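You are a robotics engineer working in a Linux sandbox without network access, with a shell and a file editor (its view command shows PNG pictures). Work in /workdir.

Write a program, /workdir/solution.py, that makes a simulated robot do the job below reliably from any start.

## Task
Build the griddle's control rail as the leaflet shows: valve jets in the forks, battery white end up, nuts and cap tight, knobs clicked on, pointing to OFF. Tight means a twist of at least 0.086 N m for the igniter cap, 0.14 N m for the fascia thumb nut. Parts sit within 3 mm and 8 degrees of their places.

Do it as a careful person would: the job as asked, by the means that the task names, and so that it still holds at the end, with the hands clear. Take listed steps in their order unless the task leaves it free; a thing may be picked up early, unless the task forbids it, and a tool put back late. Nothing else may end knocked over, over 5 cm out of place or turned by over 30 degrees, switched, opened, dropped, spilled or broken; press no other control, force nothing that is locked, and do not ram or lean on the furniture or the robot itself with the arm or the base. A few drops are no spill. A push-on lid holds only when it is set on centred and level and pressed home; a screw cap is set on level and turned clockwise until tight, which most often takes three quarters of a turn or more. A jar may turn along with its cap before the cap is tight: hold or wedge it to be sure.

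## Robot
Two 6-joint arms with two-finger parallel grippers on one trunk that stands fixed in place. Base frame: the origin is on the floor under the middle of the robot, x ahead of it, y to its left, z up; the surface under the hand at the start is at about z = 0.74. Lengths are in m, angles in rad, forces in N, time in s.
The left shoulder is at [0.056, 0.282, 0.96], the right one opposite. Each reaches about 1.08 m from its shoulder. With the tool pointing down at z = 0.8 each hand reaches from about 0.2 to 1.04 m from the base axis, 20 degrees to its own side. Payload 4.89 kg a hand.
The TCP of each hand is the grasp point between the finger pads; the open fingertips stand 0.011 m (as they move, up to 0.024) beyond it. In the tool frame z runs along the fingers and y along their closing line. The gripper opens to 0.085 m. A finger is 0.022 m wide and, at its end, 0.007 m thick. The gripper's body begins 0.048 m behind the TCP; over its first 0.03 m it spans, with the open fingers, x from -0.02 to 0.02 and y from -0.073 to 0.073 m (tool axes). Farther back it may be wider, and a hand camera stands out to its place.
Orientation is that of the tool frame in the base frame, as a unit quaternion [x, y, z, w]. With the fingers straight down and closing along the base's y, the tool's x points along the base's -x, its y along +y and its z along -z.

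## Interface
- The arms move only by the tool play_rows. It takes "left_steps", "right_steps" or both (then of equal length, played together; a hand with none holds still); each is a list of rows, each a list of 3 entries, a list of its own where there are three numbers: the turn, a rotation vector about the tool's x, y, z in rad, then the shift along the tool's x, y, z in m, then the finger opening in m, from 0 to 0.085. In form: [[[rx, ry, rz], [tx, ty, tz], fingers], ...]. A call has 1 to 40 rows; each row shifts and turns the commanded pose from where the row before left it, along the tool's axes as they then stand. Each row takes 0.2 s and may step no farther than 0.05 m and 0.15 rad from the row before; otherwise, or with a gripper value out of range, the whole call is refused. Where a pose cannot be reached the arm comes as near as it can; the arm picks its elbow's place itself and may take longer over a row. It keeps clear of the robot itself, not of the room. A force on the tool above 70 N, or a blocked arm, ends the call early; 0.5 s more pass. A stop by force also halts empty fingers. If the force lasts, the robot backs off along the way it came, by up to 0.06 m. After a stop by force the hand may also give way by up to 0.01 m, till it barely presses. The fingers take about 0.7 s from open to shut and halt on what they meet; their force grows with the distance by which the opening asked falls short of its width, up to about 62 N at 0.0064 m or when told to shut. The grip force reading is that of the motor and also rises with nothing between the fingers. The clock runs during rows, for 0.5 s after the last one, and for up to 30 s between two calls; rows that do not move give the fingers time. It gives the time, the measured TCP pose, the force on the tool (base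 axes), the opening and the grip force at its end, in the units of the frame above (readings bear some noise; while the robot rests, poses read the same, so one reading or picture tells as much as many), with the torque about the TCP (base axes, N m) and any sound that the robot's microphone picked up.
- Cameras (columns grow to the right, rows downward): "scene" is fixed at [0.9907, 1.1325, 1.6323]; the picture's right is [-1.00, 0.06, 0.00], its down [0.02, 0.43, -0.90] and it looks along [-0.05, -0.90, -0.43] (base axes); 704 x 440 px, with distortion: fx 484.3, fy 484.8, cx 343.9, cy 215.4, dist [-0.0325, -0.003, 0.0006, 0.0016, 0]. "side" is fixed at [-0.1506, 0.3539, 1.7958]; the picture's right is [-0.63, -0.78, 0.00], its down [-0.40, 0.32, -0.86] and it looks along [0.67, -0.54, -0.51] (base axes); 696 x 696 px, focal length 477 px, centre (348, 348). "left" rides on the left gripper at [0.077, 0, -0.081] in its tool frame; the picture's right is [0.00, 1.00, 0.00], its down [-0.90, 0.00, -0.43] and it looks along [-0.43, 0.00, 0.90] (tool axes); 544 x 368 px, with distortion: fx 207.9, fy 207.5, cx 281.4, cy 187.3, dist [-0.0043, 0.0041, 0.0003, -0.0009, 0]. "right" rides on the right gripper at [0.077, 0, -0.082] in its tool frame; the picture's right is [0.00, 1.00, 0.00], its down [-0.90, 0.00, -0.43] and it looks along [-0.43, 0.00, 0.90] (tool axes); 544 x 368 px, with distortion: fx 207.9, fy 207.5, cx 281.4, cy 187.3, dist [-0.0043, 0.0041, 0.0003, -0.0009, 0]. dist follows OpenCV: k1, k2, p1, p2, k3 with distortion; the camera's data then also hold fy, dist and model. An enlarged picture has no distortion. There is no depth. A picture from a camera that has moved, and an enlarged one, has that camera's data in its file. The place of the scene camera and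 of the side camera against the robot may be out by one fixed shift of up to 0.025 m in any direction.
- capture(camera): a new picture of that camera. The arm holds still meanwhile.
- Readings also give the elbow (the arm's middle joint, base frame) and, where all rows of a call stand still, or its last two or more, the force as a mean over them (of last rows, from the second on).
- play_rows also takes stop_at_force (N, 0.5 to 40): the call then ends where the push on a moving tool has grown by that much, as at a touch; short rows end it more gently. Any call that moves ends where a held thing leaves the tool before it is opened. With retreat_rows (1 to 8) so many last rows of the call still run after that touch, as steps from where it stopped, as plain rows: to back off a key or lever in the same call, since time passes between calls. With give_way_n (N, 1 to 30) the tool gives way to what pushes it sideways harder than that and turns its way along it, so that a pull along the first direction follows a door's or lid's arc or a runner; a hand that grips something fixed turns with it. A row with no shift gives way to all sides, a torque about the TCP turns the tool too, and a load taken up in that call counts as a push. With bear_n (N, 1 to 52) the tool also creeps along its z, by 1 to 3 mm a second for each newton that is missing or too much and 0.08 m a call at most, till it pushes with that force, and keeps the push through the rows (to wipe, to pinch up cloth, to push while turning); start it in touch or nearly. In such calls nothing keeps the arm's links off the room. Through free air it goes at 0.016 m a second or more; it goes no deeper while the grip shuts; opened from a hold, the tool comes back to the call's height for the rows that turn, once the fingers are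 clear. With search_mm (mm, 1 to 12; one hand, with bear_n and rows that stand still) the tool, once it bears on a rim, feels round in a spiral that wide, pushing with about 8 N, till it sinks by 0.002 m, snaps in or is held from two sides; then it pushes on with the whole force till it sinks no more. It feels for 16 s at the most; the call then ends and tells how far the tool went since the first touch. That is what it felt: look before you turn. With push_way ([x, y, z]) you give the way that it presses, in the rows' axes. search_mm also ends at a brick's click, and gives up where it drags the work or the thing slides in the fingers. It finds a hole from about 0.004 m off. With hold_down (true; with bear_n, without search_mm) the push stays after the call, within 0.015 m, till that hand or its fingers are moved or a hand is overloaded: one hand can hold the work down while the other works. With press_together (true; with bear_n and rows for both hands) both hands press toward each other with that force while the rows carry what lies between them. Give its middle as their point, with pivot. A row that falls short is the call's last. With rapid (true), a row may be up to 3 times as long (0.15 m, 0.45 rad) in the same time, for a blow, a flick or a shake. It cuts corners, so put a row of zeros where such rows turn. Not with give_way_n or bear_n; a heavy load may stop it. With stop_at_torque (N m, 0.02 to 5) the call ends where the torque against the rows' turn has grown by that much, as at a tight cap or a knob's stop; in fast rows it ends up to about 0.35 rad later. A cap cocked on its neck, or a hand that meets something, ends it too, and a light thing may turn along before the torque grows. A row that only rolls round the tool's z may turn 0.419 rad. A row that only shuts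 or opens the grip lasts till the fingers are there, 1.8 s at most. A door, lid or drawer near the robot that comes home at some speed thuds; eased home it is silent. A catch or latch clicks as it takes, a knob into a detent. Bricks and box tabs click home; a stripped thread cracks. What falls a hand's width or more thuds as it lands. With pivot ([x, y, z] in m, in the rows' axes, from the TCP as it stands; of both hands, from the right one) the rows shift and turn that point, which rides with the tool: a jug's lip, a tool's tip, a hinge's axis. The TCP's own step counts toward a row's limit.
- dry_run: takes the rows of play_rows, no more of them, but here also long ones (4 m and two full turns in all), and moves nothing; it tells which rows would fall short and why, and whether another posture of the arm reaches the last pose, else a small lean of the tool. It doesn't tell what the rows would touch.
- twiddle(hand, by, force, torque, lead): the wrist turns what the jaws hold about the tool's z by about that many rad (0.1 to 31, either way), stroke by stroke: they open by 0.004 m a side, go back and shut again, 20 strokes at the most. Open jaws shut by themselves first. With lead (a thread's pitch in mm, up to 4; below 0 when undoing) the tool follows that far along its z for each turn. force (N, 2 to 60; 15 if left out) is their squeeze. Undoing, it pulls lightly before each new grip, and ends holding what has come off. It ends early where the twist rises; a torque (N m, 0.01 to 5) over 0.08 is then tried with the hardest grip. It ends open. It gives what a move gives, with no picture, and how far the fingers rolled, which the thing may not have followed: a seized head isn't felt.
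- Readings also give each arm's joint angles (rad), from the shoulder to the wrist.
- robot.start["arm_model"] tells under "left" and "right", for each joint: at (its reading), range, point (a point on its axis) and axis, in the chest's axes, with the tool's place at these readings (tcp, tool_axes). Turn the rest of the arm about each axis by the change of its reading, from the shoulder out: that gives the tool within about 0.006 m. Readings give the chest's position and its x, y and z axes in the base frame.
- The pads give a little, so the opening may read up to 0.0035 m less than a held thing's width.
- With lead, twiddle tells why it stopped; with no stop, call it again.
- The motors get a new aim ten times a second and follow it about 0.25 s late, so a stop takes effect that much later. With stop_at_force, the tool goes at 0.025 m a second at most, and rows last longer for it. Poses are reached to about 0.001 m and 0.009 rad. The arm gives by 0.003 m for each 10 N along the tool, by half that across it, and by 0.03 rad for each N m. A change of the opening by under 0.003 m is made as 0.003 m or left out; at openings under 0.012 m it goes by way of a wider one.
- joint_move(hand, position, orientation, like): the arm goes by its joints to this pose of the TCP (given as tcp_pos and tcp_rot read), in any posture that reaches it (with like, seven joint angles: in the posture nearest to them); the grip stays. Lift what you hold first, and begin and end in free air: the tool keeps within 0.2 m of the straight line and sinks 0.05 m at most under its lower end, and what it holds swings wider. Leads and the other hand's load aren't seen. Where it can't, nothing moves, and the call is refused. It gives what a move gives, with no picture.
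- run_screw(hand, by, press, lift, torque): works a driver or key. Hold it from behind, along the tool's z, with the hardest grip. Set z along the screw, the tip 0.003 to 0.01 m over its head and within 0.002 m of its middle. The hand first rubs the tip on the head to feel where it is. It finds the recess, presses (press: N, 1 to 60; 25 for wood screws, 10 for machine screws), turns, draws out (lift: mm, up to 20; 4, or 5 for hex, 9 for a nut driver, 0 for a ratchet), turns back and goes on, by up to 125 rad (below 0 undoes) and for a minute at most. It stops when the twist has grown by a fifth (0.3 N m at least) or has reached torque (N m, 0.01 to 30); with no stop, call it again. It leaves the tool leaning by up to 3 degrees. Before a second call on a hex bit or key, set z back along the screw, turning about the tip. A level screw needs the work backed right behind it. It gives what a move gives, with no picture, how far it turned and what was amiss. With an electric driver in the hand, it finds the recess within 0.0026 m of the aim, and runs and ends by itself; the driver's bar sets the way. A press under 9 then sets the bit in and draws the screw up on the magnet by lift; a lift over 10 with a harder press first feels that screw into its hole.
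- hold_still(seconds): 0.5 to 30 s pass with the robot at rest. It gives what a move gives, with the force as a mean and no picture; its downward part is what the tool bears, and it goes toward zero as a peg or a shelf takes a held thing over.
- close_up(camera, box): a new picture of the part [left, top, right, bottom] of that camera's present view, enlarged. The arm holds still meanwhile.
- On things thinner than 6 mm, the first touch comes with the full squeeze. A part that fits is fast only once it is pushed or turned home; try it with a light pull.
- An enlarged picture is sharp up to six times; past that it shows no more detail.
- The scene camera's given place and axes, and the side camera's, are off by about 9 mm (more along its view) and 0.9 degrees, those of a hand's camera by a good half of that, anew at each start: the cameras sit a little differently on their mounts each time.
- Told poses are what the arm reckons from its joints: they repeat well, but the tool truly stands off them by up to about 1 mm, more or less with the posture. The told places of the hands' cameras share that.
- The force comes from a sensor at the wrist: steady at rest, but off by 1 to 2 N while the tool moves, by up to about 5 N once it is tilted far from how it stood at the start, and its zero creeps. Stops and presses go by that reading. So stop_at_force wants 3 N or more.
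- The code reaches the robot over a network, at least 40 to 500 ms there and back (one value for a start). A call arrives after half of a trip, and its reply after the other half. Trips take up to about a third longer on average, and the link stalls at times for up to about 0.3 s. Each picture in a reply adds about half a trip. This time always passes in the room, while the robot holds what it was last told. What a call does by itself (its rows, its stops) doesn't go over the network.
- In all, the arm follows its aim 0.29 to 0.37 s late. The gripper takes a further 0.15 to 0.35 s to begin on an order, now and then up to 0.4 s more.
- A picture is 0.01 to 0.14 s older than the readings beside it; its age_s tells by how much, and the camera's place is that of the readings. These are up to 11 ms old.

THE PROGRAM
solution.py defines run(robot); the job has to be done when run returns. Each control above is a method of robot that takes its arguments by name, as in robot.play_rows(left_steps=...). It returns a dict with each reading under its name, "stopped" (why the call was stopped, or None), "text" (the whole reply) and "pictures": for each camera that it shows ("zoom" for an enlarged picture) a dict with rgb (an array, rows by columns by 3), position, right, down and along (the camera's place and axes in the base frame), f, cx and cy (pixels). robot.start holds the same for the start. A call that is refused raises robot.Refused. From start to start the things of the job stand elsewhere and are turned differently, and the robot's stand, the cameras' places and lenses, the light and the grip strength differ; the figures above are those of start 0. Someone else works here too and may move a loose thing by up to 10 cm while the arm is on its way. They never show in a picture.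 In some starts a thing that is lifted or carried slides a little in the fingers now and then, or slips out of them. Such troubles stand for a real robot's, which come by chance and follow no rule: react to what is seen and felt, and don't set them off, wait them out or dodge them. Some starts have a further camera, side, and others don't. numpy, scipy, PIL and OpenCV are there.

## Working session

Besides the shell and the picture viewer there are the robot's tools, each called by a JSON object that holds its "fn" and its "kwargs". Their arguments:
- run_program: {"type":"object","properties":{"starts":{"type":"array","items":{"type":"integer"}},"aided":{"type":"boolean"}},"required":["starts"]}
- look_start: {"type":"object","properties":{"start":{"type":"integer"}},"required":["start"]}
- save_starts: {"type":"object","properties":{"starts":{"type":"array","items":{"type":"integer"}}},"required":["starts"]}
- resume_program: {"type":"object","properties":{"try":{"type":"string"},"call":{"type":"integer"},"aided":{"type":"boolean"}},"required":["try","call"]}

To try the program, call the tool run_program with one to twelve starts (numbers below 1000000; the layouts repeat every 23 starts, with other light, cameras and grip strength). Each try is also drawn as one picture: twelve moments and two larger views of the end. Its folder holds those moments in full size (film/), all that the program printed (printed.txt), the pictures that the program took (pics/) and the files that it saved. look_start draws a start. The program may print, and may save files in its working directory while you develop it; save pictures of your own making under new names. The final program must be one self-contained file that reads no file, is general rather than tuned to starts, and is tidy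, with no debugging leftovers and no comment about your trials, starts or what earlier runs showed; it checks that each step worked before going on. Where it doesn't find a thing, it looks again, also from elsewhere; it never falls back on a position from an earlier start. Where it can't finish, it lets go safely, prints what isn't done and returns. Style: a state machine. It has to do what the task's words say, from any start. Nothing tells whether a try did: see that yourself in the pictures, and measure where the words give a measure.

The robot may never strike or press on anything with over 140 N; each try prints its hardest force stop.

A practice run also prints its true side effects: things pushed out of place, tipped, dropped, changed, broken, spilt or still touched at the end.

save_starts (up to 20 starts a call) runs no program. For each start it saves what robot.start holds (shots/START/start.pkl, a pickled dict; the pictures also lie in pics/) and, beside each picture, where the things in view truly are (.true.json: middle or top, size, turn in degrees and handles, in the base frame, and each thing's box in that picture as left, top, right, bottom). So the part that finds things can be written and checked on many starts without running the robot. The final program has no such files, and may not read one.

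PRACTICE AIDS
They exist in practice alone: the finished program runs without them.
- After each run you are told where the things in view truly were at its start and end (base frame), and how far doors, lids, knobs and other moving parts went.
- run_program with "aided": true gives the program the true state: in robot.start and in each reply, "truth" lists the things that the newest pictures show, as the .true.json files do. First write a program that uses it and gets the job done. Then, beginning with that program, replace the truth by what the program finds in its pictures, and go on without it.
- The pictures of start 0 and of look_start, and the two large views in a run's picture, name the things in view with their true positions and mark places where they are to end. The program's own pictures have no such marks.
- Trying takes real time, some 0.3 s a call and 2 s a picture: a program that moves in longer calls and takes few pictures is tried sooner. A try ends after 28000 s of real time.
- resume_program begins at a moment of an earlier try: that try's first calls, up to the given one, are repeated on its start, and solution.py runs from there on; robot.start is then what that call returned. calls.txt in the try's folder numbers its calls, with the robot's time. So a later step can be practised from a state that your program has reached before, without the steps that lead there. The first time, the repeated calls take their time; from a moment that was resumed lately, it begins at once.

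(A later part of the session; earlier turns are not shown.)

```bash
cd /workdir && cat dev/src/60_arm* dev/src/70_plan*
```

```text
# --------------------------------------------------------------------------
# Arms
# --------------------------------------------------------------------------

EMPTY_WIDTH = 3 * MM


class Arm:
    """One arm with its gripper and camera. It keeps track of the pose last commanded."""

    ROW_SHIFT, ROW_TURN, ROW_ROLL, MOST_ROWS = 0.048, 0.145, 0.4, 40

    def __init__(self, robot, hand):
        self.robot, self.hand = robot, hand
        self.kinematics = Kinematics(robot.start, hand)
        self.reply = robot.start
        self.aim, self.doubt = self.tool, 1.0
        self.opening = min(self.reply[hand + "_opening"], WIDE_OPEN)
        self.camera = Camera(robot.start["pictures"][hand], self.tool)
        self.side = 1 if hand == "left" else -1
        self.held = None  # a part, with its pose in the tool's frame
        self.heard = ""

    @property
    def tool(self):
        return pose(Rotation.from_quat(self.reply[self.hand + "_tcp_rot"]).as_matrix(),
                    self.reply[self.hand + "_tcp_pos"])

    @property
    def width(self):
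        return self.reply[self.hand + "_opening"]

    @property
    def force(self):
        return np.array(self.reply[self.hand + "_ft_force"])

    @property
    def moment(self):
        return np.array(self.reply[self.hand + "_moment"])

    def bodies(self, tool):
        held = [(self.held.kind.shape, tool @ self.held.frame)] if self.held else []
        return [(gripper_shape(self.width if self.held else self.opening), tool)] + held

    def rows(self, path):
        """The rows that lead through poses, which are then taken as commanded."""
        rows = []
        for target in path:
            shift = self.aim[:3, :3].T @ (target[:3, 3] - self.aim[:3, 3])
            rows.append([turn_between(self.aim, target).round(7).tolist(), shift.round(7).tolist(), float(self.opening)])
            self.aim = target
        return {self.hand + "_steps": rows}

    def resync(self, reply):
        """After a call that moved the commanded pose by itself, goes on from the measured one."""
        self.reply = reply
        self.aim, self.doubt = self.tool, 25.0

    def play(self, path, loaded=False, **options):
        """Runs through poses, one to a row. Returns why it was stopped, or None."""
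        for first in range(0, len(path), self.MOST_ROWS):
            self.reply = self.robot.play_rows(**self.rows(path[first:first + self.MOST_ROWS]), **options)
            self.heard += self.reply["text"].partition("heard:")[2].partition("\n")[0]
            if self.held and (self.width < EMPTY_WIDTH or "left the tool" in (self.reply["stopped"] or "")):
                raise Setback(f"the {self.held.kind.name} slipped from the fingers")
            if self.reply["stopped"] or "bear_n" in options:
                self.resync(self.reply)
                return self.reply["stopped"]
        if not loaded:
            gain = 1.0 if gap(self.aim, self.tool) > 3 * MM else self.doubt / (self.doubt + 1)
            self.aim = blend(self.aim, self.tool, gain)
            self.doubt = self.doubt * (1 - gain) + 0.02 if gain < 1 else 1.0
        return None

    def _rows_needed(self, start, end, step):
        spin = turn_between(start, end)
        only_roll = gap(start, end) < 1e-9 and np.hypot(spin[0], spin[1]) < 1e-9
        return max(gap(start, end) / step, np.linalg.norm(spin) / (self.ROW_ROLL if only_roll else self.ROW_TURN))

    def line(self, start, end, step=ROW_SHIFT):
        count = max(1, int(np.ceil(self._rows_needed(start, end, step))))
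        return [blend(start, end, (i + 1) / count) for i in range(count)]

    def _resample(self, corners):
        """Evenly spaced rows along a dense chain of poses."""
        costs = np.cumsum([0] + [max(gap(a, b) / self.ROW_SHIFT, np.linalg.norm(turn_between(a, b)) / self.ROW_TURN)
                                 for a, b in zip(corners, corners[1:])])
        marks = np.linspace(0, costs[-1], max(1, int(np.ceil(costs[-1]))) + 1)[1:]
        places = np.interp(marks, costs + 1e-9 * np.arange(len(costs)), np.arange(len(costs)))
        return [blend(corners[min(int(p), len(corners) - 2)], corners[min(int(p), len(corners) - 2) + 1],
                      p - min(int(p), len(corners) - 2)) for p in places[:-1]] + [corners[-1]]

    def sweep(self, start, end):
        """Rows from one pose to another that stay within reach and within the wrist's range."""
        kinematics = self.kinematics
        rolls = kinematics.roll(start), kinematics.roll(end)
        lean = Rotation.from_matrix(swing(start[:3, 2], end[:3, 2])).as_rotvec()
        count = int(max(gap(start, end) / 0.03, abs(rolls[1] - rolls[0]) / 0.15, np.linalg.norm(lean) / 0.15)) + 1
        between = [kinematics.rolled(start[:3, 3] + s * (end[:3, 3] - start[:3, 3]), turn(lean, s) @ start[:3, 2],
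                                     rolls[0] + s * (rolls[1] - rolls[0])) for s in np.arange(1, count) / count]
        return self._resample([start] + between + [end])

    def raised(self, tool, level):
        if tool[2, 3] >= level:
            return tool
        position, _ = self.kinematics.drawn_in(np.array([tool[0, 3], tool[1, 3], level]), tool[:3, 2])
        return pose(tool[:3, :3], position)

    def follow(self, path):
        """Runs through poses in free air."""
        target = path[-1]
        for _ in range(2):
            if self.play(path + [target]):
                raise Setback(f"the {self.hand} arm was stopped on its way: {self.reply['stopped']}")
            if gap(self.tool, target) < 3 * MM:
                return
            path = self.line(self.aim, target)
        raise Setback(f"the {self.hand} arm fell short of its aim")

    def go(self, target, step=ROW_SHIFT):
        self.follow(self.line(self.aim, target, step))

    def go_over(self, target, level):
        """Up to a level, across, and down to the target."""
        corners = [self.aim, self.raised(self.aim, level), self.raised(target, level), target]
        self.follow([row for start, end in zip(corners, corners[1:]) if start is not end
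                     for row in self.sweep(start, end)])

    def touch(self, target, force, step=0.003):
        """Moves straight toward the target until it feels the force. True if it did."""
        return self.play(self.line(self.aim, target, step), stop_at_force=force) is not None

    def bear(self, force, rows=3, **options):
        """Pushes straight down with a steady force."""
        return self.play([self.aim] * rows, bear_n=force, push_way=(-self.aim[2, :3]).round(5).tolist(), **options)

    def set_fingers(self, opening):
        self.opening = float(np.clip(opening, 0, WIDE_OPEN))
        self.play([self.aim], loaded=True)

    def twiddle(self, **options):
        """Turns what is between the fingers, stroke by stroke. Returns why it was stopped, or None."""
        self.resync(self.robot.twiddle(hand=self.hand, **options))
        self.opening = min(self.width, WIDE_OPEN)
        return self.reply["stopped"]

    def look(self, *clouds, box=None):
        """An enlarged picture that holds clouds of points, or of a box in the camera's view."""
        if box is None:
            box = self.camera.box_round(self.tool, np.vstack(clouds))
        picture = self.robot.close_up(camera=self.hand, box=box)["pictures"]["zoom"]
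        return View(picture, self.camera, self.width)


# --------------------------------------------------------------------------
# Planning how a part gets from where it lies to its place
# --------------------------------------------------------------------------

MARGINS = (4 * MM, 2.5 * MM, 1.2 * MM)
STEEPEST = np.radians(62)
HOVER, EASY_REACH = 22 * MM, 0.89


@dataclass
class Move:
    """One pick and one put: to the part's place, or to a spot from which that is easier."""
    arm: Arm
    part: Part
    grip: Grip
    target: np.ndarray
    margin: float
    final: bool


def lean_of(tool):
    return angle_between(tool[:3, 2], -Z)


def strain(arm, tool):
    """How awkward a pose is: leaning, the wrist rolled far, the camera turned away from the robot."""
    return lean_of(tool) + 0.1 * abs(arm.kinematics.roll(tool)) + 0.1 * tool[0, 0]


class Planner:
    """Plans the next move of one part. With another part given, it only gets out of that one's way."""

    def __init__(self, crew, part, in_way_of=None, ignored=()):
        self.crew, self.part, self.kind, self.in_way_of = crew, part, part.kind, in_way_of
        self.room = Room(crew.bench, without=[part, *ignored])
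        self.seats = crew.bench.open_seats(part.kind)

    @functools.cache
    def put(self, arm, seat, grip):
        """The easiest of a seat's equal poses at which the arm can put the part with that grip, or None."""
        targets = [self.seats[seat] @ pose(turn(Z, angle)) for angle in spins(self.kind)]
        targets = [target for target in targets if arm.kinematics.reaches(
            target @ grip.tool, shifted(target @ grip.tool, (self.kind.entry + HOVER) * Z))]
        for target in sorted(targets, key=lambda target: strain(arm, target @ grip.tool)):
            if self.room.admits(arm, shifted(target @ grip.tool, self.kind.drop * Z), grip.width, MARGINS[-1]):
                return target
        return None

    def placers(self):
        """The arms that can put the part in a seat."""
        return [arm for arm in self.crew.arms if any(self.put(arm, seat, grip) is not None
                for seat in range(len(self.seats)) for grip in fitting_grips(self.kind))]

    def remoteness(self, point):
        return min((np.linalg.norm((point - arm.kinematics.base)[:2]) for arm in self.placers), default=0)

    def direct(self, frame, margin):
        """The move from that pose straight to a seat, or None."""
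        side = frame[1, 3]
        takes = {arm: sorted((grip for grip in fitting_grips(self.kind) if lean_of(frame @ grip.tool) < STEEPEST
                              and arm.kinematics.reaches(frame @ grip.tool)),
                             key=lambda grip: strain(arm, frame @ grip.tool) - 100 * grip.bearing)
                 for arm in self.placers}
        admitted = functools.cache(lambda arm, grip: self.room.admits(arm, frame @ grip.tool, grip.width, margin))
        for seat in sorted(range(len(self.seats)), key=lambda seat: -abs(self.seats[seat][1, 3] - side)):
            for arm in sorted(takes, key=lambda arm: -arm.side * (side + self.seats[seat][1, 3])):
                for grip in takes[arm]:
                    if self.put(arm, seat, grip) is not None and admitted(arm, grip):
                        return Move(arm, self.part, grip, self.put(arm, seat, grip), margin, True)
        return None

    def rest(self, grip, tilt):
        """The pose in which the held part is set down at a tilt, before any turn about the vertical."""
        across = grip.tool[:3, 1]
        side = np.cross(across, Z)
        side *= -1 if side @ grip.tool[:3, 2] > 0 else 1
        up = np.sin(tilt) * side + np.cos(tilt) * Z
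        rest = pose(np.array([np.cross(across, up), across, up]) if tilt else None)
        return shifted(rest, -self.kind.shape.lowest(rest) * Z)

    def firm_grips(self, arm, frame, margin, tilt):
        """Grips that the arm can take at that pose, with the rest that each leads to; the best first, one of a sort."""
        grips, tools = all_grips(self.kind)
        ways = tools[:, :3, 2]
        now = np.arccos(np.clip(-ways @ frame[2, :3], -1, 1))
        then = np.arccos(np.clip(np.hypot(ways[:, 0], ways[:, 1]) * np.sin(tilt) - ways[:, 2] * np.cos(tilt), -1, 1))
        askew = np.abs(tools[:, :3, 1] @ frame[2, :3])
        usable = (np.maximum(now, then) < STEEPEST) & (askew < 0.5)
        costs = (np.maximum(now, then) + 0.2 * (now + then) + (askew > 0.3)
                 - 60 * np.minimum([grip.bearing for grip in grips], 0.012))
        sorts = set()
        for index in np.flatnonzero(usable)[np.argsort(costs[usable], kind="stable")]:
            grip = grips[index]
            sort = tuple(np.round(grip.tool[:3, ::2], 1).ravel())
            if sort not in sorts and self.room.admits(arm, frame @ grip.tool, grip.width, margin):
                rest = self.rest(grip, tilt)
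                lacking = 2 * MM - gripper_shape(grip.width).lowest(rest @ grip.tool)
                if lacking < (3 * MM if self.kind.name == "nut" else 0):
                    sorts.add(sort)
                    yield grip, shifted(rest, max(lacking, 0) * Z)

    def set_downs(self, arm, grip, rest):
        """Poses on free spots at which the held part can be set down, a few to a spot."""
        held = self.part.frame @ grip.tool
        rest = shifted(rest, -carry(rest, self.kind.shape.centre) * [1, 1, 0])
        for spot in self.spots:
            turned = [pose(turn(Z, yaw), spot) @ rest for yaw in np.arange(0, 6.28, np.pi / 6)]
            turned = sorted((frame for frame in turned if arm.kinematics.reaches(frame @ grip.tool)),
                            key=lambda frame: strain(arm, frame @ grip.tool)
                            + 0.1 * np.linalg.norm(turn_between(held, frame @ grip.tool)))
            yield from itertools.islice((frame for frame in turned if self.room.admits(
                arm, frame @ grip.tool, grip.width, MARGINS[0])), 3)

    def spots(self):
        """Free spots, well apart; first those on the way to a seat, in easy reach and far from the table's edge."""
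        spots = self.room.spots(self.kind.shape.radius + 0.012)
        if self.in_way_of:
            spots = spots[self.in_way_of.distances(spots) > 0.1]
        costs = (np.linalg.norm(spots - self.part.centre, axis=1)
                 + np.min([np.linalg.norm(spots - seat[:3, 3], axis=1) for seat in self.seats], axis=0)
                 + 0.1 * ~self.crew.bench.on_board(spots, -0.035)
                 + [self.remoteness(spot) > EASY_REACH for spot in spots])
        chosen = []
        for spot in spots[np.argsort(costs)]:
            if all(np.linalg.norm(spot - other) > 0.024 for other in chosen):
                chosen.append(spot)
        return chosen

    def staged(self, margin, tilt, wanted, tries):
        """The move to a spot at which the part, let go at that tilt, comes to rest in a way that is wanted."""
        for arm in sorted(self.crew.arms, key=lambda arm: -arm.side * self.part.centre[1]):
            for grip, rest in itertools.islice(self.firm_grips(arm, self.part.frame, margin, tilt), 4):
                for target in itertools.islice(self.set_downs(arm, grip, rest), tries):
                    if wanted(righted(self.kind.shape, target)):
                        return Move(arm, self.part, grip, target, margin, False)
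        return None

    def can_stand_up(self, frame):
        """Whether the part, if it lay at that pose, could be stood up in one move."""
        return any(next(self.firm_grips(arm, frame, MARGINS[0], tilt), None)
                   for tilt in self.kind.standing for arm in self.crew.arms)

    def options(self):
        """Moves, or None where there is no such move, from the best sort to the worst."""
        part = self.part
        if not self.in_way_of:
            yield from (self.direct(part.frame, margin) for margin in MARGINS)
        if self.kind.name == "fascia":
            yield plan_haul(self)
            return
        ways = list(itertools.product(MARGINS, self.kind.standing))
        yield from (self.staged(*way, lambda frame: self.direct(frame, MARGINS[0]), 18) for way in ways)
        if part.tilt > 0.1 or self.in_way_of:
            yield from (self.staged(*way, lambda frame: True, 1) for way in ways)
        if part.tilt > 1.2:
            yield from (self.staged(margin, self.kind.lying, self.can_stand_up, 6) for margin in MARGINS)

    def next_move(self):
        return next(filter(None, self.options()), None)


def plan_step(crew, kind):
    """The next move for any loose part of a kind; where all are hemmed in, one that takes a neighbour away."""
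    bench = crew.bench
    parts = sorted((part for part in bench.loose if part.kind is kind), key=lambda part: (part.tilt > 0.1, -part.score))
    for part in parts:
        if move := Planner(crew, part).next_move():
            return move
    for part in parts:
        distances = {other: part.distances(other.centre[None])[0] for other in bench.loose
                     if other is not part and other.kind.name != "fascia"}
        near = sorted((other for other in distances if distances[other] < (0.2 if kind.name == "fascia" else 0.08)),
                      key=distances.get)
        for count, other in enumerate(near, 1):
            if Planner(crew, part, ignored=near[:count]).next_move():
                if move := Planner(crew, other, in_way_of=part).next_move():
                    return move
    bench.shunned.clear()
    bench.loose = [other for other in bench.loose if all(part.distances(other.centre[None])[0] > 0.04 for part in parts)]
    raise Setback(f"there is no way to take a {kind.name}" if parts else f"no loose {kind.name} is known")
```

```bash
cd /workdir; cat dev/exp/devlog.py; cat dev/lib.py; cat dev/lg.sh dev/build.sh
```

```text
# ---- dev only ----
import pickle, re, time as _time, os as _os
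np.set_printoptions(precision=4, suppress=True, linewidth=200)
_log=open('log.txt','w',buffering=1); _n=[0]
def trace(*a): print(f'[{_n[0]}]',*[round(float(x),4) if isinstance(x,(float,np.floating)) else x for x in a],file=_log)
def tw(a,b): return np.r_[np.degrees(turn_between(a,b)),1000*(b[:3,3]-a[:3,3])].round(2)
def describe(p):
    if p is None: return 'none'
    return f"{p.kind.name} {np.round(p.centre*1000,1)} yaw {np.degrees(np.arctan2(p.frame[1,0],p.frame[0,0])):.1f} tilt {np.degrees(p.tilt):.1f} s {p.score:.2f}"
class Logged:
    def __init__(s,r): s.r=r; s.start=r.start; s.Refused=r.Refused; s.truth=r.start.get('truth'); pickle.dump({**r.start,'pictures':{h:{**r.start['pictures'][h],'rgb':np.zeros(r.start['pictures'][h]['rgb'].shape[:2]+(0,))} for h in HANDS if h in r.start.get('pictures',{})}},open('start.pk','wb'))
    def __getattr__(s,name):
        f=getattr(s.r,name)
        def g(**k):
            _n[0]+=1; r=f(**k)
            if 'truth' in r: s.truth=r['truth']
            h=k.get('hand') or k.get('camera') or ('left' if 'left_steps' in k else 'right')
            o={a:b for a,b in k.items() if not a.endswith('_steps') and a not in('hand','camera','push_way')}
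            if name in('close_up','capture'): trace('   *',name,h,f"t={r.get('time')}"); return r
            loud=name!='play_rows' or o or r['stopped']
            txt=' | '.join(l for l in r['text'].splitlines() if l and not l.startswith(('left_','right_','time','chest','truth','left joints allow','right joints allow')))
            trace('   >' if loud else '   .',name if name!='play_rows' else len(k.get(h+'_steps',[])),h[0],o or '',np.round(np.array(r[h+'_tcp_pos'])*1000,1),'F',np.round(r[h+'_ft_force'],1),'M',np.round(r[h+'_moment'],2),'w',r[h+'_opening'],re.sub(r'head pan, tilt: \[[^]]*\]|; the commanded pose[^|]*','',txt)[:500])
            return r
        return g
def save_state(crew,name='state.pk',**more):
    b=crew.bench
    pickle.dump(dict(board=b.board,rail=b.rail,span=b.table_span,loose=[(p.kind.name,p.frame) for p in b.loose],fitted=[(p.kind.name,p.frame) for p in b.fitted],
        cams=[(a.camera.mount,a.camera.correction,a.camera.gains,a.camera.focal,a.camera.middle,a.camera.size) for a in crew.arms],kin=[a.kinematics.__dict__ for a in crew.arms],call=_n[0],**more),open(name,'wb'))
    trace('SAVED',name)
def load_state(robot,path):
    s=pickle.load(open(path,'rb')); crew=Crew.__new__(Crew); crew.arms=[]; crew.surveys=1
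    rep=robot.hold_still(seconds=0.5)
    for h,c,k in zip(HANDS,s['cams'],s['kin']):
        a=Arm.__new__(Arm); a.robot,a.hand,a.reply=robot,h,rep; a.kinematics=Kinematics.__new__(Kinematics); a.kinematics.__dict__=k
        a.aim,a.doubt,a.opening,a.side,a.held=a.tool,1.0,min(a.width,WIDE_OPEN),(1 if h=='left' else -1),None; a.heard=''
        a.camera=Camera.__new__(Camera); a.camera.mount,a.camera.correction,a.camera.gains,a.camera.focal,a.camera.middle,a.camera.size=c; crew.arms.append(a)
    b=crew.bench=Bench.__new__(Bench); b.board,b.rail,b.table_span=s.get('board',s['rail']),s['rail'],s['span']
    b.shunned=[]; b.loose=[Part(KINDS[n],f) for n,f in s['loose']]; b.fitted=[Part(KINDS[n],f) for n,f in s['fitted']]
    _n[0]=s['call']+1
    return crew,s
def snap(name,view,items):
    im=view.rgb.copy()
    for k,(shape,frame) in enumerate(items):
        e=Edges.of(shape,frame,view,items[:k]+items[k+1:]).seek(0.7*MM)
        for p,s in zip(e.pixels,e.support()): cv2.circle(im,tuple(np.round(p*16).astype(int)),14,(0,255,0) if s>0.5 else (255,0,255),-1,cv2.LINE_AA,4)
    cv2.imwrite(f'{name}_{_n[0]}.jpg',im[...,::-1])
def truth_of(robot,*names):
    trace('truth',[(t['name'],t['centre'],t.get('yaw'),t.get('tilt'),t.get('foot_top_z')) for t in robot.truth or [] if any(n in t['name'] for n in names)])
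def hh(arm,seat): return round(1000*height_over(arm,seat),2), (1000*((arm.tool@arm.held.frame)[:2,3]-seat[:2,3])).round(2), np.degrees(turn_between(seat,arm.tool@arm.held.frame)).round(2)

def keep(name,view,**k):
    c=view.camera
    pickle.dump(dict(png=cv2.imencode('.png',view.rgb)[1],told=view.told,focal=view.focal,middle=view.middle,opening=view.opening,cam=(c.mount,c.correction,c.gains,c.focal,c.middle,c.size),**k),open(f'{name}_{_n[0]}.pk','wb'))
"""dev helpers: loads the sources into this namespace"""
import glob as _g, pickle, time, sys
for _f in sorted(_g.glob('/workdir/dev/src/*.py')):
    exec(compile(open(_f).read(), _f, 'exec'))
np.set_printoptions(precision=4, suppress=True, linewidth=160)
def load(n):
    d=pickle.load(open(f'/workdir/data/{n}.pkl','rb')); s=d['start']
    cams={h:Camera(s['pictures'][h],pose(Rotation.from_quat(s[h+'_tcp_rot']).as_matrix(),s[h+'_tcp_pos'])) for h in HANDS}
    for v in d['views']: v['view']=View(v['picture'],cams[v['hand']],v['opening'])
    d['cams']=cams
    return d
def tile(ims,cols,out='/tmp/m.png',scale=1.0,labels=None):
    ims=[cv2.resize(np.ascontiguousarray(i),None,fx=scale,fy=scale,interpolation=cv2.INTER_AREA if scale<1 else cv2.INTER_CUBIC) for i in ims]
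    H=max(i.shape[0] for i in ims);W=max(i.shape[1] for i in ims)
    o=np.zeros(((len(ims)+cols-1)//cols*H,cols*W,3),np.uint8)
    for k,i in enumerate(ims):
        if labels: cv2.putText(i,str(labels[k]),(3,14),0,0.45,(255,255,0),1)
        o[k//cols*H:k//cols*H+i.shape[0],k%cols*W:k%cols*W+i.shape[1]]=i
    cv2.imwrite(out,o[:,:,::-1])
def overlay(view,items,zoom=1,others=()):
    im=cv2.resize(view.rgb,None,fx=zoom,fy=zoom,interpolation=cv2.INTER_CUBIC) if zoom!=1 else view.rgb.copy()
    for shape,frame in items:
        e=Edges.of(shape,frame,view,others).seek(0.7*MM)
        for p,s in zip((e.pixels+0.5)*zoom-0.5,e.support()):
            cv2.circle(im,tuple(np.round(p*16).astype(int)),16,(0,255,0) if s>0.5 else (255,0,255),-1,cv2.LINE_AA,4)
    return im
def load_cal(n):
    d=load(n); q,cal=pickle.load(open('/workdir/data/cal.pk','rb'))
    for h in HANDS: d['cams'][h].correction=cal[n,h]
    return d
def hulls(view,shape,frame,im=None):
    im=view.rgb.copy() if im is None else im
    for s in shape.solids:
        p,z=view.project(carry(frame,s.corners))
        if z.min()>0.005: cv2.polylines(im,[cv2.convexHull(np.round(p).astype(np.int32))],True,(0,255,0),1)
    return im
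def load2(n):
    d=load(n); cal=pickle.load(open('/workdir/data/cal2.pk','rb'))
    for h in HANDS: _,d['cams'][h].correction,d['cams'][h].gains=cal[n,h]
    d['rail']=pose(None,[*cal[n,'right'][0][:2,3],0.752]); return d
def tw(a,b): return np.r_[np.degrees(turn_between(a,b)),1000*(b[:3,3]-a[:3,3])].round(2)
def trace(*a): pass
def describe(p): return p and f"{p.kind.name} {np.round(p.centre*1000,1)} yaw {np.degrees(np.arctan2(p.frame[1,0],p.frame[0,0])):.1f} tilt {np.degrees(p.tilt):.1f} s {p.score:.2f}"
import json as _json
def snap(*a): pass
def run_views(run,state):
    """views of a run's zoom pictures (in order), with the calibration of a saved state"""
    s=pickle.load(open(state,'rb')); cams=[]
    for c in s['cams']:
        cam=Camera.__new__(Camera); cam.mount,cam.correction,cam.gains,cam.focal,cam.middle,cam.size=c; cams.append(cam)
    return s,cams,sorted(_g.glob(f'/workdir/runs/{run}/pics/*_zoom.png'))
def view_of(path,cam,opening):
    j=_json.load(open(path[:-4]+'.json')); j['rgb']=cv2.imread(path)[...,::-1]; return View(j,cam,opening)
def run_pics(run,state='state1.pk'):
    """{call number: (path, camera)} of a run's zoom pictures, and the state"""
    s,cams,paths=run_views(run,f'/workdir/runs/{run}/{state}')
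    log=[l for l in open(f'/workdir/runs/{run}/log.txt')]; out={}; k=0; w={'l':.085,'r':.085}
    import re
    for l in log:
        m=re.match(r'\[(\d+)\]    [.>] \S+ ([lr]) .* w ([\d.]+)',l)
        if m: w[m[2]]=float(m[3])
        m=re.match(r'\[(\d+)\]    \* close_up (\w+)',l)
        if m: out[int(m[1])]=(paths[k],cams[m[2]=='right'],w[m[2][0]]); k+=1
    return (lambda n: view_of(*out[n])),s
def keep(*a,**k): pass
def kept(path):
    d=pickle.load(open(path,'rb')); cam=Camera.__new__(Camera); cam.mount,cam.correction,cam.gains,cam.focal,cam.middle,cam.size=d['cam']; T=d['told']
    d['view']=View(dict(rgb=cv2.imdecode(d['png'],1),right=T[:3,0],down=T[:3,1],along=T[:3,2],position=T[:3,3],f=d['focal'],cx=d['middle'][0]+.5,cy=d['middle'][1]+.5),cam,d['opening']); return d
import re as _re, os as _os
class Replay:
    """the zoom pictures of a run as views, by call number"""
    def __init__(s,run):
        s.dir=f'/workdir/runs/{run}'; n=int(run.split('start')[1])
        st=pickle.load(open(s.dir+'/start.pk' if _os.path.exists(s.dir+'/start.pk') else f'/workdir/shots/{n}/start.pkl','rb'))
        class R: start=st
        s.crew=Crew(R); s.cams={a.hand:a.camera for a in s.crew.arms}
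        paths=sorted(_g.glob(s.dir+'/pics/*_zoom.png'),key=lambda p:int(_os.path.basename(p).split('_')[0])); s.shots={}; k=0; w={'l':.085,'r':.085}
        s.log=open(s.dir+'/log.txt').read().splitlines()
        for l in s.log:
            m=_re.match(r'\[(\d+)\]    [.>] \S+ ([lr]) .* w ([\d.]+)',l)
            if m: w[m[2]]=float(m[3])
            m=_re.match(r'\[(\d+)\]    \* close_up (\w+)',l)
            if m and k<len(paths): s.shots[int(m[1])]=(paths[k],s.cams[m[2]],w[m[2][0]]); k+=1
    def __call__(s,a,b=None): return view_of(*s.shots[a]) if b is None else [s(n) for n in s.shots if a<=n<=b]
    def state(s,name):
        d=pickle.load(open(f'{s.dir}/{name}.pk','rb'))
        for a,c in zip(s.crew.arms,d['cams']): a.camera.correction,a.camera.gains=c[1],c[2]
        b=s.crew.bench=Bench.__new__(Bench); b.board,b.rail,b.table_span=d['board'],d['rail'],d['span']
        b.shunned=[]; b.loose=[Part(KINDS[n],f) for n,f in d['loose']]; b.fitted=[Part(KINDS[n],f) for n,f in d['fitted']]
        return b
def truth_of(*a): pass
NAMES={'gas valve':'valve','igniter barrel':'barrel','control fascia':'fascia','fascia thumb nut':'nut','igniter battery':'battery','igniter cap':'cap','burner knob':'knob'}
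def first_survey(run):
    """calibrated first survey of a run: replay, bench, views, truth (cached)"""
    r=Replay(run); path=r.dir+'/cal.pk'; calls=list(r.shots); sv=[r(n) for n in calls[:5]]
    if not _os.path.exists(path):
        board=find_board(sv,TABLE_LEVEL)
        for c in r.cams.values(): balance(c,sv,board)
        board,rail=calibrate(board,board,sv,(16,12,9,6,4,3)); out=[]
        g=[r(n) for n in calls[5:19]]
        for h in ('right','left'): out.append(measure_camera(board,rail,[v for v in g+sv if v.camera is r.cams[h]]))
        rail=flattened(blend(out[0][1],out[1][1],0.5),(out[0][1][2,3]+out[1][1][2,3])/2)
        b=Bench(flattened(blend(out[0][0],out[1][0],0.5),rail[2,3]),rail,sv)
        pickle.dump(dict(board=b.board,rail=b.rail,span=b.table_span,loose=[],fitted=[],cams=[(0,r.cams[h].correction,r.cams[h].gains) for h in HANDS]),open(path,'wb'))
    b=r.state('cal')
    T=eval(next(l for l in r.log if ' truth [' in l).split(' truth ')[1])
    return r,b,sv,[(NAMES[t[0]],np.array(t[1]),t[3]) for t in T if t[0] in NAMES]
#!/bin/bash
# lg.sh RUN FROM_REGEX [N] [WIDTH]: filtered log
awk -v p="$2" '$0~p{f=1} f' /workdir/runs/$1/log.txt | grep -v '^\[[0-9]*\]    [.*]' | grep -v 'STATE\|SAVED\|truth' | sed 's/; the commanded pose.*//; s/, .push_way.: \[[^]]*\]//; s/head pan, tilt: \[[^]]*\]//; s/the force on the tool changed by as much as was asked/touch/; s/array//g' | tr -s ' ' | cut -c1-${4:-330} | head -${3:-60}
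#!/bin/bash
# build.sh [extra.py ...] : concatenates the sources into solution.py. With extras: dev build (devlog + extras); without: lines marked #dev are stripped
cd /workdir
if [ $# -gt 0 ]; then cat dev/src/*.py dev/exp/devlog.py "$@" > solution.py; else cat dev/src/*.py | grep -v '#dev$' > solution.py; fi
python3 -m py_compile solution.py && wc -l solution.py
```

```bash
cd /workdir && ls runs/024_start42 | head -30; grep -n "knob" runs/024_start42/log.txt | head -80 | cut -c1-200
```

```text
after_114.jpg
after_132.jpg
after_151.jpg
after_198.jpg
after_216.jpg
after_256.jpg
after_287.jpg
after_331.jpg
after_348.jpg
after_373.jpg
after_394.jpg
after_418.jpg
after_422.jpg
calls.txt
film
film.png
hold_105.pk
hold_123.pk
hold_142.pk
hold_160.pk
hold_174.pk
hold_189.pk
hold_207.pk
hold_247.pk
hold_265.pk
hold_296.pk
hold_311.pk
hold_341.pk
hold_357.pk
hold_382.pk
52:[46] inspect [ 0.7578 -0.4426  0.7648] ['knob'] knob [ 756.  -449.   765.9] yaw -111.5 tilt 0.0 s 0.78
57:[50] inspect [ 0.8181 -0.4815  0.7648] ['knob', 'nut', 'battery'] knob [ 820.9 -485.   766.2] yaw -32.4 tilt 0.0 s 0.80
78:[66] inspect [ 0.9541 -0.5524  0.7648] ['knob'] knob [ 957.9 -548.1  766.3] yaw 122.5 tilt 0.0 s 0.80
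83:[70] inspect [ 0.8795 -0.6189  0.7648] ['knob'] knob [ 886.1 -613.9  754.1] yaw 106.7 tilt 0.0 s 0.80
116:[95] HAVE knob [ 756.  -449.   765.9] yaw -111.5 tilt 0.0 s 0.78
117:[95] HAVE knob [ 820.9 -485.   766.2] yaw -32.4 tilt 0.0 s 0.80
121:[95] HAVE knob [ 957.9 -548.1  766.3] yaw 122.5 tilt 0.0 s 0.80
122:[95] HAVE knob [ 886.1 -613.9  754.1] yaw 106.7 tilt 0.0 s 0.80
129:[95] truth [('gas valve', [0.852, 0.228, 0.783], -83.0, 0, [0.752, 0.813]), ('gas valve', [0.774, 0.173, 0.783], 35.0, 0, [0.752, 0.813]), ('gas valve', [0.738, 0.002, 0.783], 164.0, 0, [0.752, 0.
625:[373] MOVE knob [ 820.9 -485.   766.2] yaw -32.4 tilt 0.0 s 0.80 ('right', True, 0.004) [ 0.8404 -0.0189  0.8338]
629:[375] refound knob [ 820.7 -485.   766. ] yaw -31.8 tilt 0.0 s 0.80 [-0.1497  0.002  -0.1264]
659:[393] truth [('burner knob', [0.886, -0.614, 0.753], 16.0, 0, [0.74, 0.766]), ('burner knob', [0.756, -0.448, 0.765], 159.0, 0, [0.752, 0.778]), ('burner knob', [0.958, -0.548, 0.765], 33.0, 0, [0
662:[394] DONE knob
665:[394] MOVE knob [ 957.9 -548.1  766.3] yaw 122.5 tilt 0.0 s 0.80 ('right', True, 0.004) [ 0.8414 -0.0842  0.8338]
669:[396] refound knob [ 957.9 -548.   766.3] yaw 122.7 tilt 0.0 s 0.80 [ 0.0132  0.0541 -0.0893]
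704:[417] truth [('burner knob', [0.886, -0.614, 0.753], 16.0, 0, [0.74, 0.766]), ('burner knob', [0.756, -0.448, 0.765], 159.0, 0, [0.752, 0.778]), ('burner knob', [0.841, -0.083, 0.846], -81.0, 0, [
713:[422] SETBACK the knob is not seen in its place
730:[435] still there knob [ 756.  -449.   765.9] yaw -111.5 tilt 0.0 s 0.78 0.7789
731:[435] still there knob [ 886.1 -613.9  754.1] yaw 106.7 tilt 0.0 s 0.80 0.8198
732:[435] HAVE knob [ 756.  -449.   765.9] yaw -111.5 tilt 0.0 s 0.78
733:[435] HAVE knob [ 886.1 -613.9  754.1] yaw 106.7 tilt 0.0 s 0.80
734:[435] truth [('gas valve', [0.855, -0.018, 0.823], -89.0, 0, [0.792, 0.854]), ('gas valve', [0.859, -0.243, 0.823], -89.0, 0, [0.792, 0.854]), ('gas valve', [0.86, -0.308, 0.823], -89.0, 0, [0.792
736:[435] MOVE knob [ 886.1 -613.9  754.1] yaw 106.7 tilt 0.0 s 0.80 ('right', True, 0.004) [ 0.8417 -0.084   0.8338]
740:[437] refound knob [ 886.2 -614.   754. ] yaw 106.3 tilt 0.0 s 0.78 [ 0.0495 -0.0707 -0.0314]
818:[480] SETBACK the knob does not go into its place
842:[500] still there knob [ 756.  -449.   765.9] yaw -111.5 tilt 0.0 s 0.78 0.7879
847:[504] inspect [ 0.8737 -0.6207  0.7648] ['knob'] knob [ 886.6 -613.2  754.1] yaw 105.9 tilt 0.0 s 0.80
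848:[504] HAVE knob [ 756.  -449.   765.9] yaw -111.5 tilt 0.0 s 0.78
849:[504] HAVE knob [ 886.6 -613.2  754.1] yaw 105.9 tilt 0.0 s 0.80
850:[504] truth [('gas valve', [0.855, -0.018, 0.823], -89.0, 0, [0.792, 0.854]), ('gas valve', [0.859, -0.243, 0.823], -89.0, 0, [0.792, 0.854]), ('gas valve', [0.86, -0.308, 0.823], -89.0, 0, [0.792
852:[504] MOVE knob [ 886.6 -613.2  754.1] yaw 105.9 tilt 0.0 s 0.80 ('right', True, 0.004) [ 0.8414 -0.084   0.8338]
856:[506] refound knob [ 886.7 -613.1  754.1] yaw 105.6 tilt 0.0 s 0.79 [ 0.1599  0.0965 -0.094 ]
934:[549] SETBACK the knob does not go into its place
958:[569] still there knob [ 756.  -449.   765.9] yaw -111.5 tilt 0.0 s 0.78 0.7772
963:[573] inspect [ 0.8786 -0.6173  0.7648] ['knob'] knob [ 885.2 -613.   754.2] yaw 114.1 tilt 0.0 s 0.78
968:[577] inspect [ 1.0044 -0.6698  0.7648] ['knob'] none
969:[577] HAVE knob [ 756.  -449.   765.9] yaw -111.5 tilt 0.0 s 0.78
970:[577] HAVE knob [ 885.2 -613.   754.2] yaw 114.1 tilt 0.0 s 0.78
971:[577] truth [('gas valve', [0.855, -0.018, 0.823], -89.0, 0, [0.792, 0.854]), ('gas valve', [0.859, -0.243, 0.823], -89.0, 0, [0.792, 0.854]), ('gas valve', [0.86, -0.308, 0.823], -89.0, 0, [0.792
973:[577] MOVE knob [ 885.2 -613.   754.2] yaw 114.1 tilt 0.0 s 0.78 ('right', True, 0.004) [ 0.8417 -0.0839  0.8338]
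977:[579] refound knob [ 885.2 -612.7  754.1] yaw 113.8 tilt 0.0 s 0.79 [-0.0019  0.3059 -0.0383]
1055:[622] SETBACK the knob does not go into its place
1079:[642] still there knob [ 756.  -449.   765.9] yaw -111.5 tilt 0.0 s 0.78 0.7911
1084:[646] inspect [ 0.8823 -0.6211  0.7648] ['knob'] knob [ 885.2 -612.8  753.9] yaw 114.7 tilt 0.0 s 0.82
1090:[651] inspect [0.7052 0.2711 0.7648] ['knob'] none
1091:[651] HAVE knob [ 756.  -449.   765.9] yaw -111.5 tilt 0.0 s 0.78
1092:[651] HAVE knob [ 885.2 -612.8  753.9] yaw 114.7 tilt 0.0 s 0.82
1093:[651] truth [('gas valve', [0.855, -0.018, 0.823], -89.0, 0, [0.792, 0.854]), ('gas valve', [0.859, -0.243, 0.823], -89.0, 0, [0.792, 0.854]), ('gas valve', [0.86, -0.308, 0.823], -89.0, 0, [0.79
1095:[651] MOVE knob [ 885.2 -612.8  753.9] yaw 114.7 tilt 0.0 s 0.82 ('right', True, 0.004) [ 0.8419 -0.084   0.8338]
1100:[654] refound knob [ 885.1 -612.8  753.9] yaw 114.3 tilt 0.0 s 0.78 [-0.1553 -0.0391  0.0286]
1178:[697] SETBACK the knob does not go into its place
1202:[717] still there knob [ 756.  -449.   765.9] yaw -111.5 tilt 0.0 s 0.78 0.7978
1207:[721] inspect [ 0.8725 -0.6218  0.7648] ['knob'] knob [ 884.6 -612.6  754.1] yaw 121.5 tilt 0.0 s 0.79
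1213:[726] inspect [0.6996 0.2644 0.7648] ['knob'] none
1214:[726] HAVE knob [ 756.  -449.   765.9] yaw -111.5 tilt 0.0 s 0.78
1215:[726] HAVE knob [ 884.6 -612.6  754.1] yaw 121.5 tilt 0.0 s 0.79
1216:[726] truth [('gas valve', [0.855, -0.018, 0.823], -89.0, 0, [0.792, 0.854]), ('gas valve', [0.859, -0.243, 0.823], -89.0, 0, [0.792, 0.854]), ('gas valve', [0.86, -0.308, 0.823], -89.0, 0, [0.79
1218:[726] MOVE knob [ 884.6 -612.6  754.1] yaw 121.5 tilt 0.0 s 0.79 ('right', True, 0.004) [ 0.8417 -0.0842  0.8338]
1223:[729] refound knob [ 884.5 -612.5  754. ] yaw 121.3 tilt 0.0 s 0.79 [-0.1068  0.1684 -0.0829]
1301:[772] SETBACK the knob does not go into its place
1325:[792] still there knob [ 756.  -449.   765.9] yaw -111.5 tilt 0.0 s 0.78 0.7757
1330:[796] inspect [ 0.8776 -0.6171  0.7648] ['knob'] knob [ 883.4 -612.   754.2] yaw 121.7 tilt 0.0 s 0.75
1331:[796] HAVE knob [ 756.  -449.   765.9] yaw -111.5 tilt 0.0 s 0.78
1332:[796] HAVE knob [ 883.4 -612.   754.2] yaw 121.7 tilt 0.0 s 0.75
1333:[796] truth [('gas valve', [0.855, -0.018, 0.823], -89.0, 0, [0.792, 0.854]), ('gas valve', [0.859, -0.243, 0.823], -89.0, 0, [0.792, 0.854]), ('gas valve', [0.86, -0.308, 0.823], -89.0, 0, [0.79
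1335:[796] MOVE knob [ 756.  -449.   765.9] yaw -111.5 tilt 0.0 s 0.78 ('right', True, 0.004) [ 0.8418 -0.0841  0.8338]
1339:[798] refound knob [ 756.5 -449.2  765.9] yaw -110.9 tilt 0.0 s 0.77 [ 0.4624 -0.1396  0.0484]
1417:[841] SETBACK the knob does not go into its place
1441:[861] still there knob [ 883.4 -612.   754.2] yaw 121.7 tilt 0.0 s 0.75 0.8342
1446:[865] inspect [ 0.7635 -0.4486  0.7648] ['knob'] knob [ 757.8 -448.8  765.8] yaw -108.2 tilt 0.0 s 0.78
1447:[865] HAVE knob [ 883.4 -612.   754.2] yaw 121.7 tilt 0.0 s 0.75
1448:[865] HAVE knob [ 757.8 -448.8  765.8] yaw -108.2 tilt 0.0 s 0.78
1449:[865] truth [('gas valve', [0.855, -0.018, 0.823], -89.0, 0, [0.792, 0.854]), ('gas valve', [0.859, -0.243, 0.823], -89.0, 0, [0.792, 0.854]), ('gas valve', [0.86, -0.308, 0.823], -89.0, 0, [0.79
1451:[865] MOVE knob [ 757.8 -448.8  765.8] yaw -108.2 tilt 0.0 s 0.78 ('right', True, 0.004) [ 0.8423 -0.084   0.8338]
1455:[867] refound knob [ 757.9 -448.7  765.8] yaw -108.4 tilt 0.0 s 0.77 [0.0849 0.0836 0.047 ]
1463:[873] SETBACK the fingers did not close well on the knob
```

```bash
cd /workdir && sed -n 665,713p runs/024_start42/log.txt | sed 's/; the commanded pose.*//' | tr -s ' ' | cut -c1-420
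```

```text
[394] MOVE knob [ 957.9 -548.1 766.3] yaw 122.5 tilt 0.0 s 0.80 ('right', True, 0.004) [ 0.8414 -0.0842 0.8338]
[394] STATE pick
[395] . 13 r [ 955.8 -549.2 850.4] F [ 0.1 0.1 -0.6] M [ 0.01 0. -0.02] w 0.0357 
[396] * close_up right t=None
[396] refound knob [ 957.9 -548. 766.3] yaw 122.7 tilt 0.0 s 0.80 [ 0.0132 0.0541 -0.0893]
[397] . 2 r [ 957.5 -548.9 846.5] F [-0.7 0.2 0.1] M [-0.02 -0.09 0.01] w 0.0357 
[398] > 13 r {'stop_at_force': 5} [ 957.4 -549. 786.4] F [-0.7 -0.3 -0.2] M [ 0.04 -0.1 0.01] w 0.0357 
[399] . 2 r [ 957.4 -549.1 786.5] F [-0.7 -0.1 -0.3] M [ 0.02 -0.11 0.01] w 0.0357 
[400] . 1 r [ 957.6 -548.9 787.1] F [-0.4 -0.4 1.2] M [-0.04 -0.09 0. ] w 0.0239 
[400] shut 0.024 0.0239
[401] . 4 r [ 958.5 -548.5 815.9] F [-0.6 0. -0.6] M [ 0.01 -0.11 -0.02] w 0.0239 
[401] STATE line_up
[402] . 34 r [812. -84. 908.9] F [-0.6 -0.1 -0.3] M [ 0. -0.08 -0.01] w 0.0239 
[403] * close_up right t=None
[403] hold 0.78 0.78 0.78 [-0.06 0.04 -0.09 -0.55 -0.23 1.81] [ 0.34 -0.21 0.53]
[403] track 0.74 [0. 0. 0.01 0.2 0.6 0.35]
[403] counterpart [ 0. -0. 0. 0.1 -0.08 0. ]
[403] STATE fasten
[404] . 2 r [841.5 -83.8 908.3] F [-1. 0. -1.] M [-0.02 -0.15 -0.02] w 0.0239 
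[405] . 2 r [841.6 -83.6 894.4] F [-0.5 -0.3 -0.3] M [ 0.03 -0.08 -0.01] w 0.0236 
[406] . 2 r [841.4 -83.6 893.2] F [-0.7 0.2 -0.3] M [-0.02 -0.1 0. ] w 0.0236 
[407] > 15 r {'stop_at_force': 4} [841.5 -83.5 886.5] F [-1. 0. 0.1] M [ 0.01 -0.12 -0.01] w 0.0236 stopped in row 6 (right hand): the force on the tool changed by as much as was asked
[407] touch (18.86, array([0.12, 0.27]), array([-0.29, 0.07, -0.18]))
[408] > 6 r {'bear_n': 10} [841.4 -83.3 886.4] F [-2.9 -0.7 10.4] M [0.01 0.01 0. ] w 0.0236 
[409] * close_up right t=None
[409] hold 0.73 0.73 0.8 [ 0.01 -0.04 -6.34 -0.7 -0.16 0.5 ] [-0.3 -0.15 -0.08]
[409] height (18.84, array([-0.22, 0.61]), array([-0.16, 0. , 6.16]))
[410] > 3 r {'bear_n': 10, 'search_mm': 4} [840.4 -83.9 869.2] F [-0.7 0.1 1.3] M [-0.03 -0.07 -0.03] w 0.0236 the right tool went since the first touch: [-0.0009, -0.0006, -0.0171] | stopped in row 3 (right hand): it sank and bears again, or is held from two sides
[411] > 6 r {'bear_n': 10} [840.6 -83.6 869. ] F [-2.4 -0.5 10.8] M [-0.02 -0.01 -0.04] w 0.0236 
[411] height (1.44, array([-0.55, 0.44]), array([ 0.01, -0.81, 6.39]))
[412] > 6 r {'bear_n': 22} [840.6 -83.6 868.9] F [-4.9 -1.9 21. ] M [-0.04 0.06 -0.02] w 0.0236 
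[413] > 6 r {'bear_n': 34} [841.4 -83.3 868.6] F [-6.4 -0.9 34.2] M [-0.02 0.01 -0.01] w 0.0236 
[414] > 6 r {'bear_n': 44} [841. -83.5 865.8] F [-7.8 -2.1 43.2] M [-0.15 0.05 -0.05] w 0.0236 heard: snap
[414] pressed (-1.75, array([0.32, 0.61]), array([ 0.08, -1.62, 6.27])) snap
[415] > 6 r {'bear_n': 2} [841.4 -83.7 866.1] F [-0.1 0.4 2.3] M [-0.04 -0.2 0. ] w 0.0236 
[415] STATE release
[416] . 1 r [841.5 -83.7 864.7] F [-0.9 0.1 -0.3] M [-0.02 -0.15 0. ] w 0.0329 
[417] . 4 r [840.1 -84. 929.8] F [-0.8 0. -0.9] M [ 0. -0.12 -0.03] w 0.0329 
[417] STATE verify
[417] truth [('burner knob', [0.886, -0.614, 0.753], 16.0, 0, [0.74, 0.766]), ('burner knob', [0.756, -0.448, 0.765], 159.0, 0, [0.752, 0.778]), ('burner knob', [0.841, -0.083, 0.846], -81.0, 0, [0.833, 0.859]), ('burner knob', [0.84, -0.018, 0.846], -89.0, 0, [0.833, 0.859]), ('gas rail', [0.842, -0.15, 0.798], -89.0, 0, [0.752, 0.844])]
[418] * close_up right t=None
[418] after 0.75 [-0.06 -0.07 8.7 -0.24 -0.27 0.72]
[419] . 23 r [846.9 -83.5 963.1] F [-0.9 0.3 -0.2] M [-0.03 -0.14 -0.02] w 0.0853 
[420] * close_up right t=None
[421] . 10 r [ 830.8 -124.5 938.4] F [-0.6 0.3 -0.2] M [-0.03 -0.1 -0.03] w 0.0853 
[422] * close_up right t=None
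[422] track 0.75 [ 0. -0. -0.11 -0.06 -0.05 0.78]
[422] after 0.81 [-0.18 -0.13 8.19 0.07 -0.08 1.03]
[422] SETBACK the knob is not seen in its place
```

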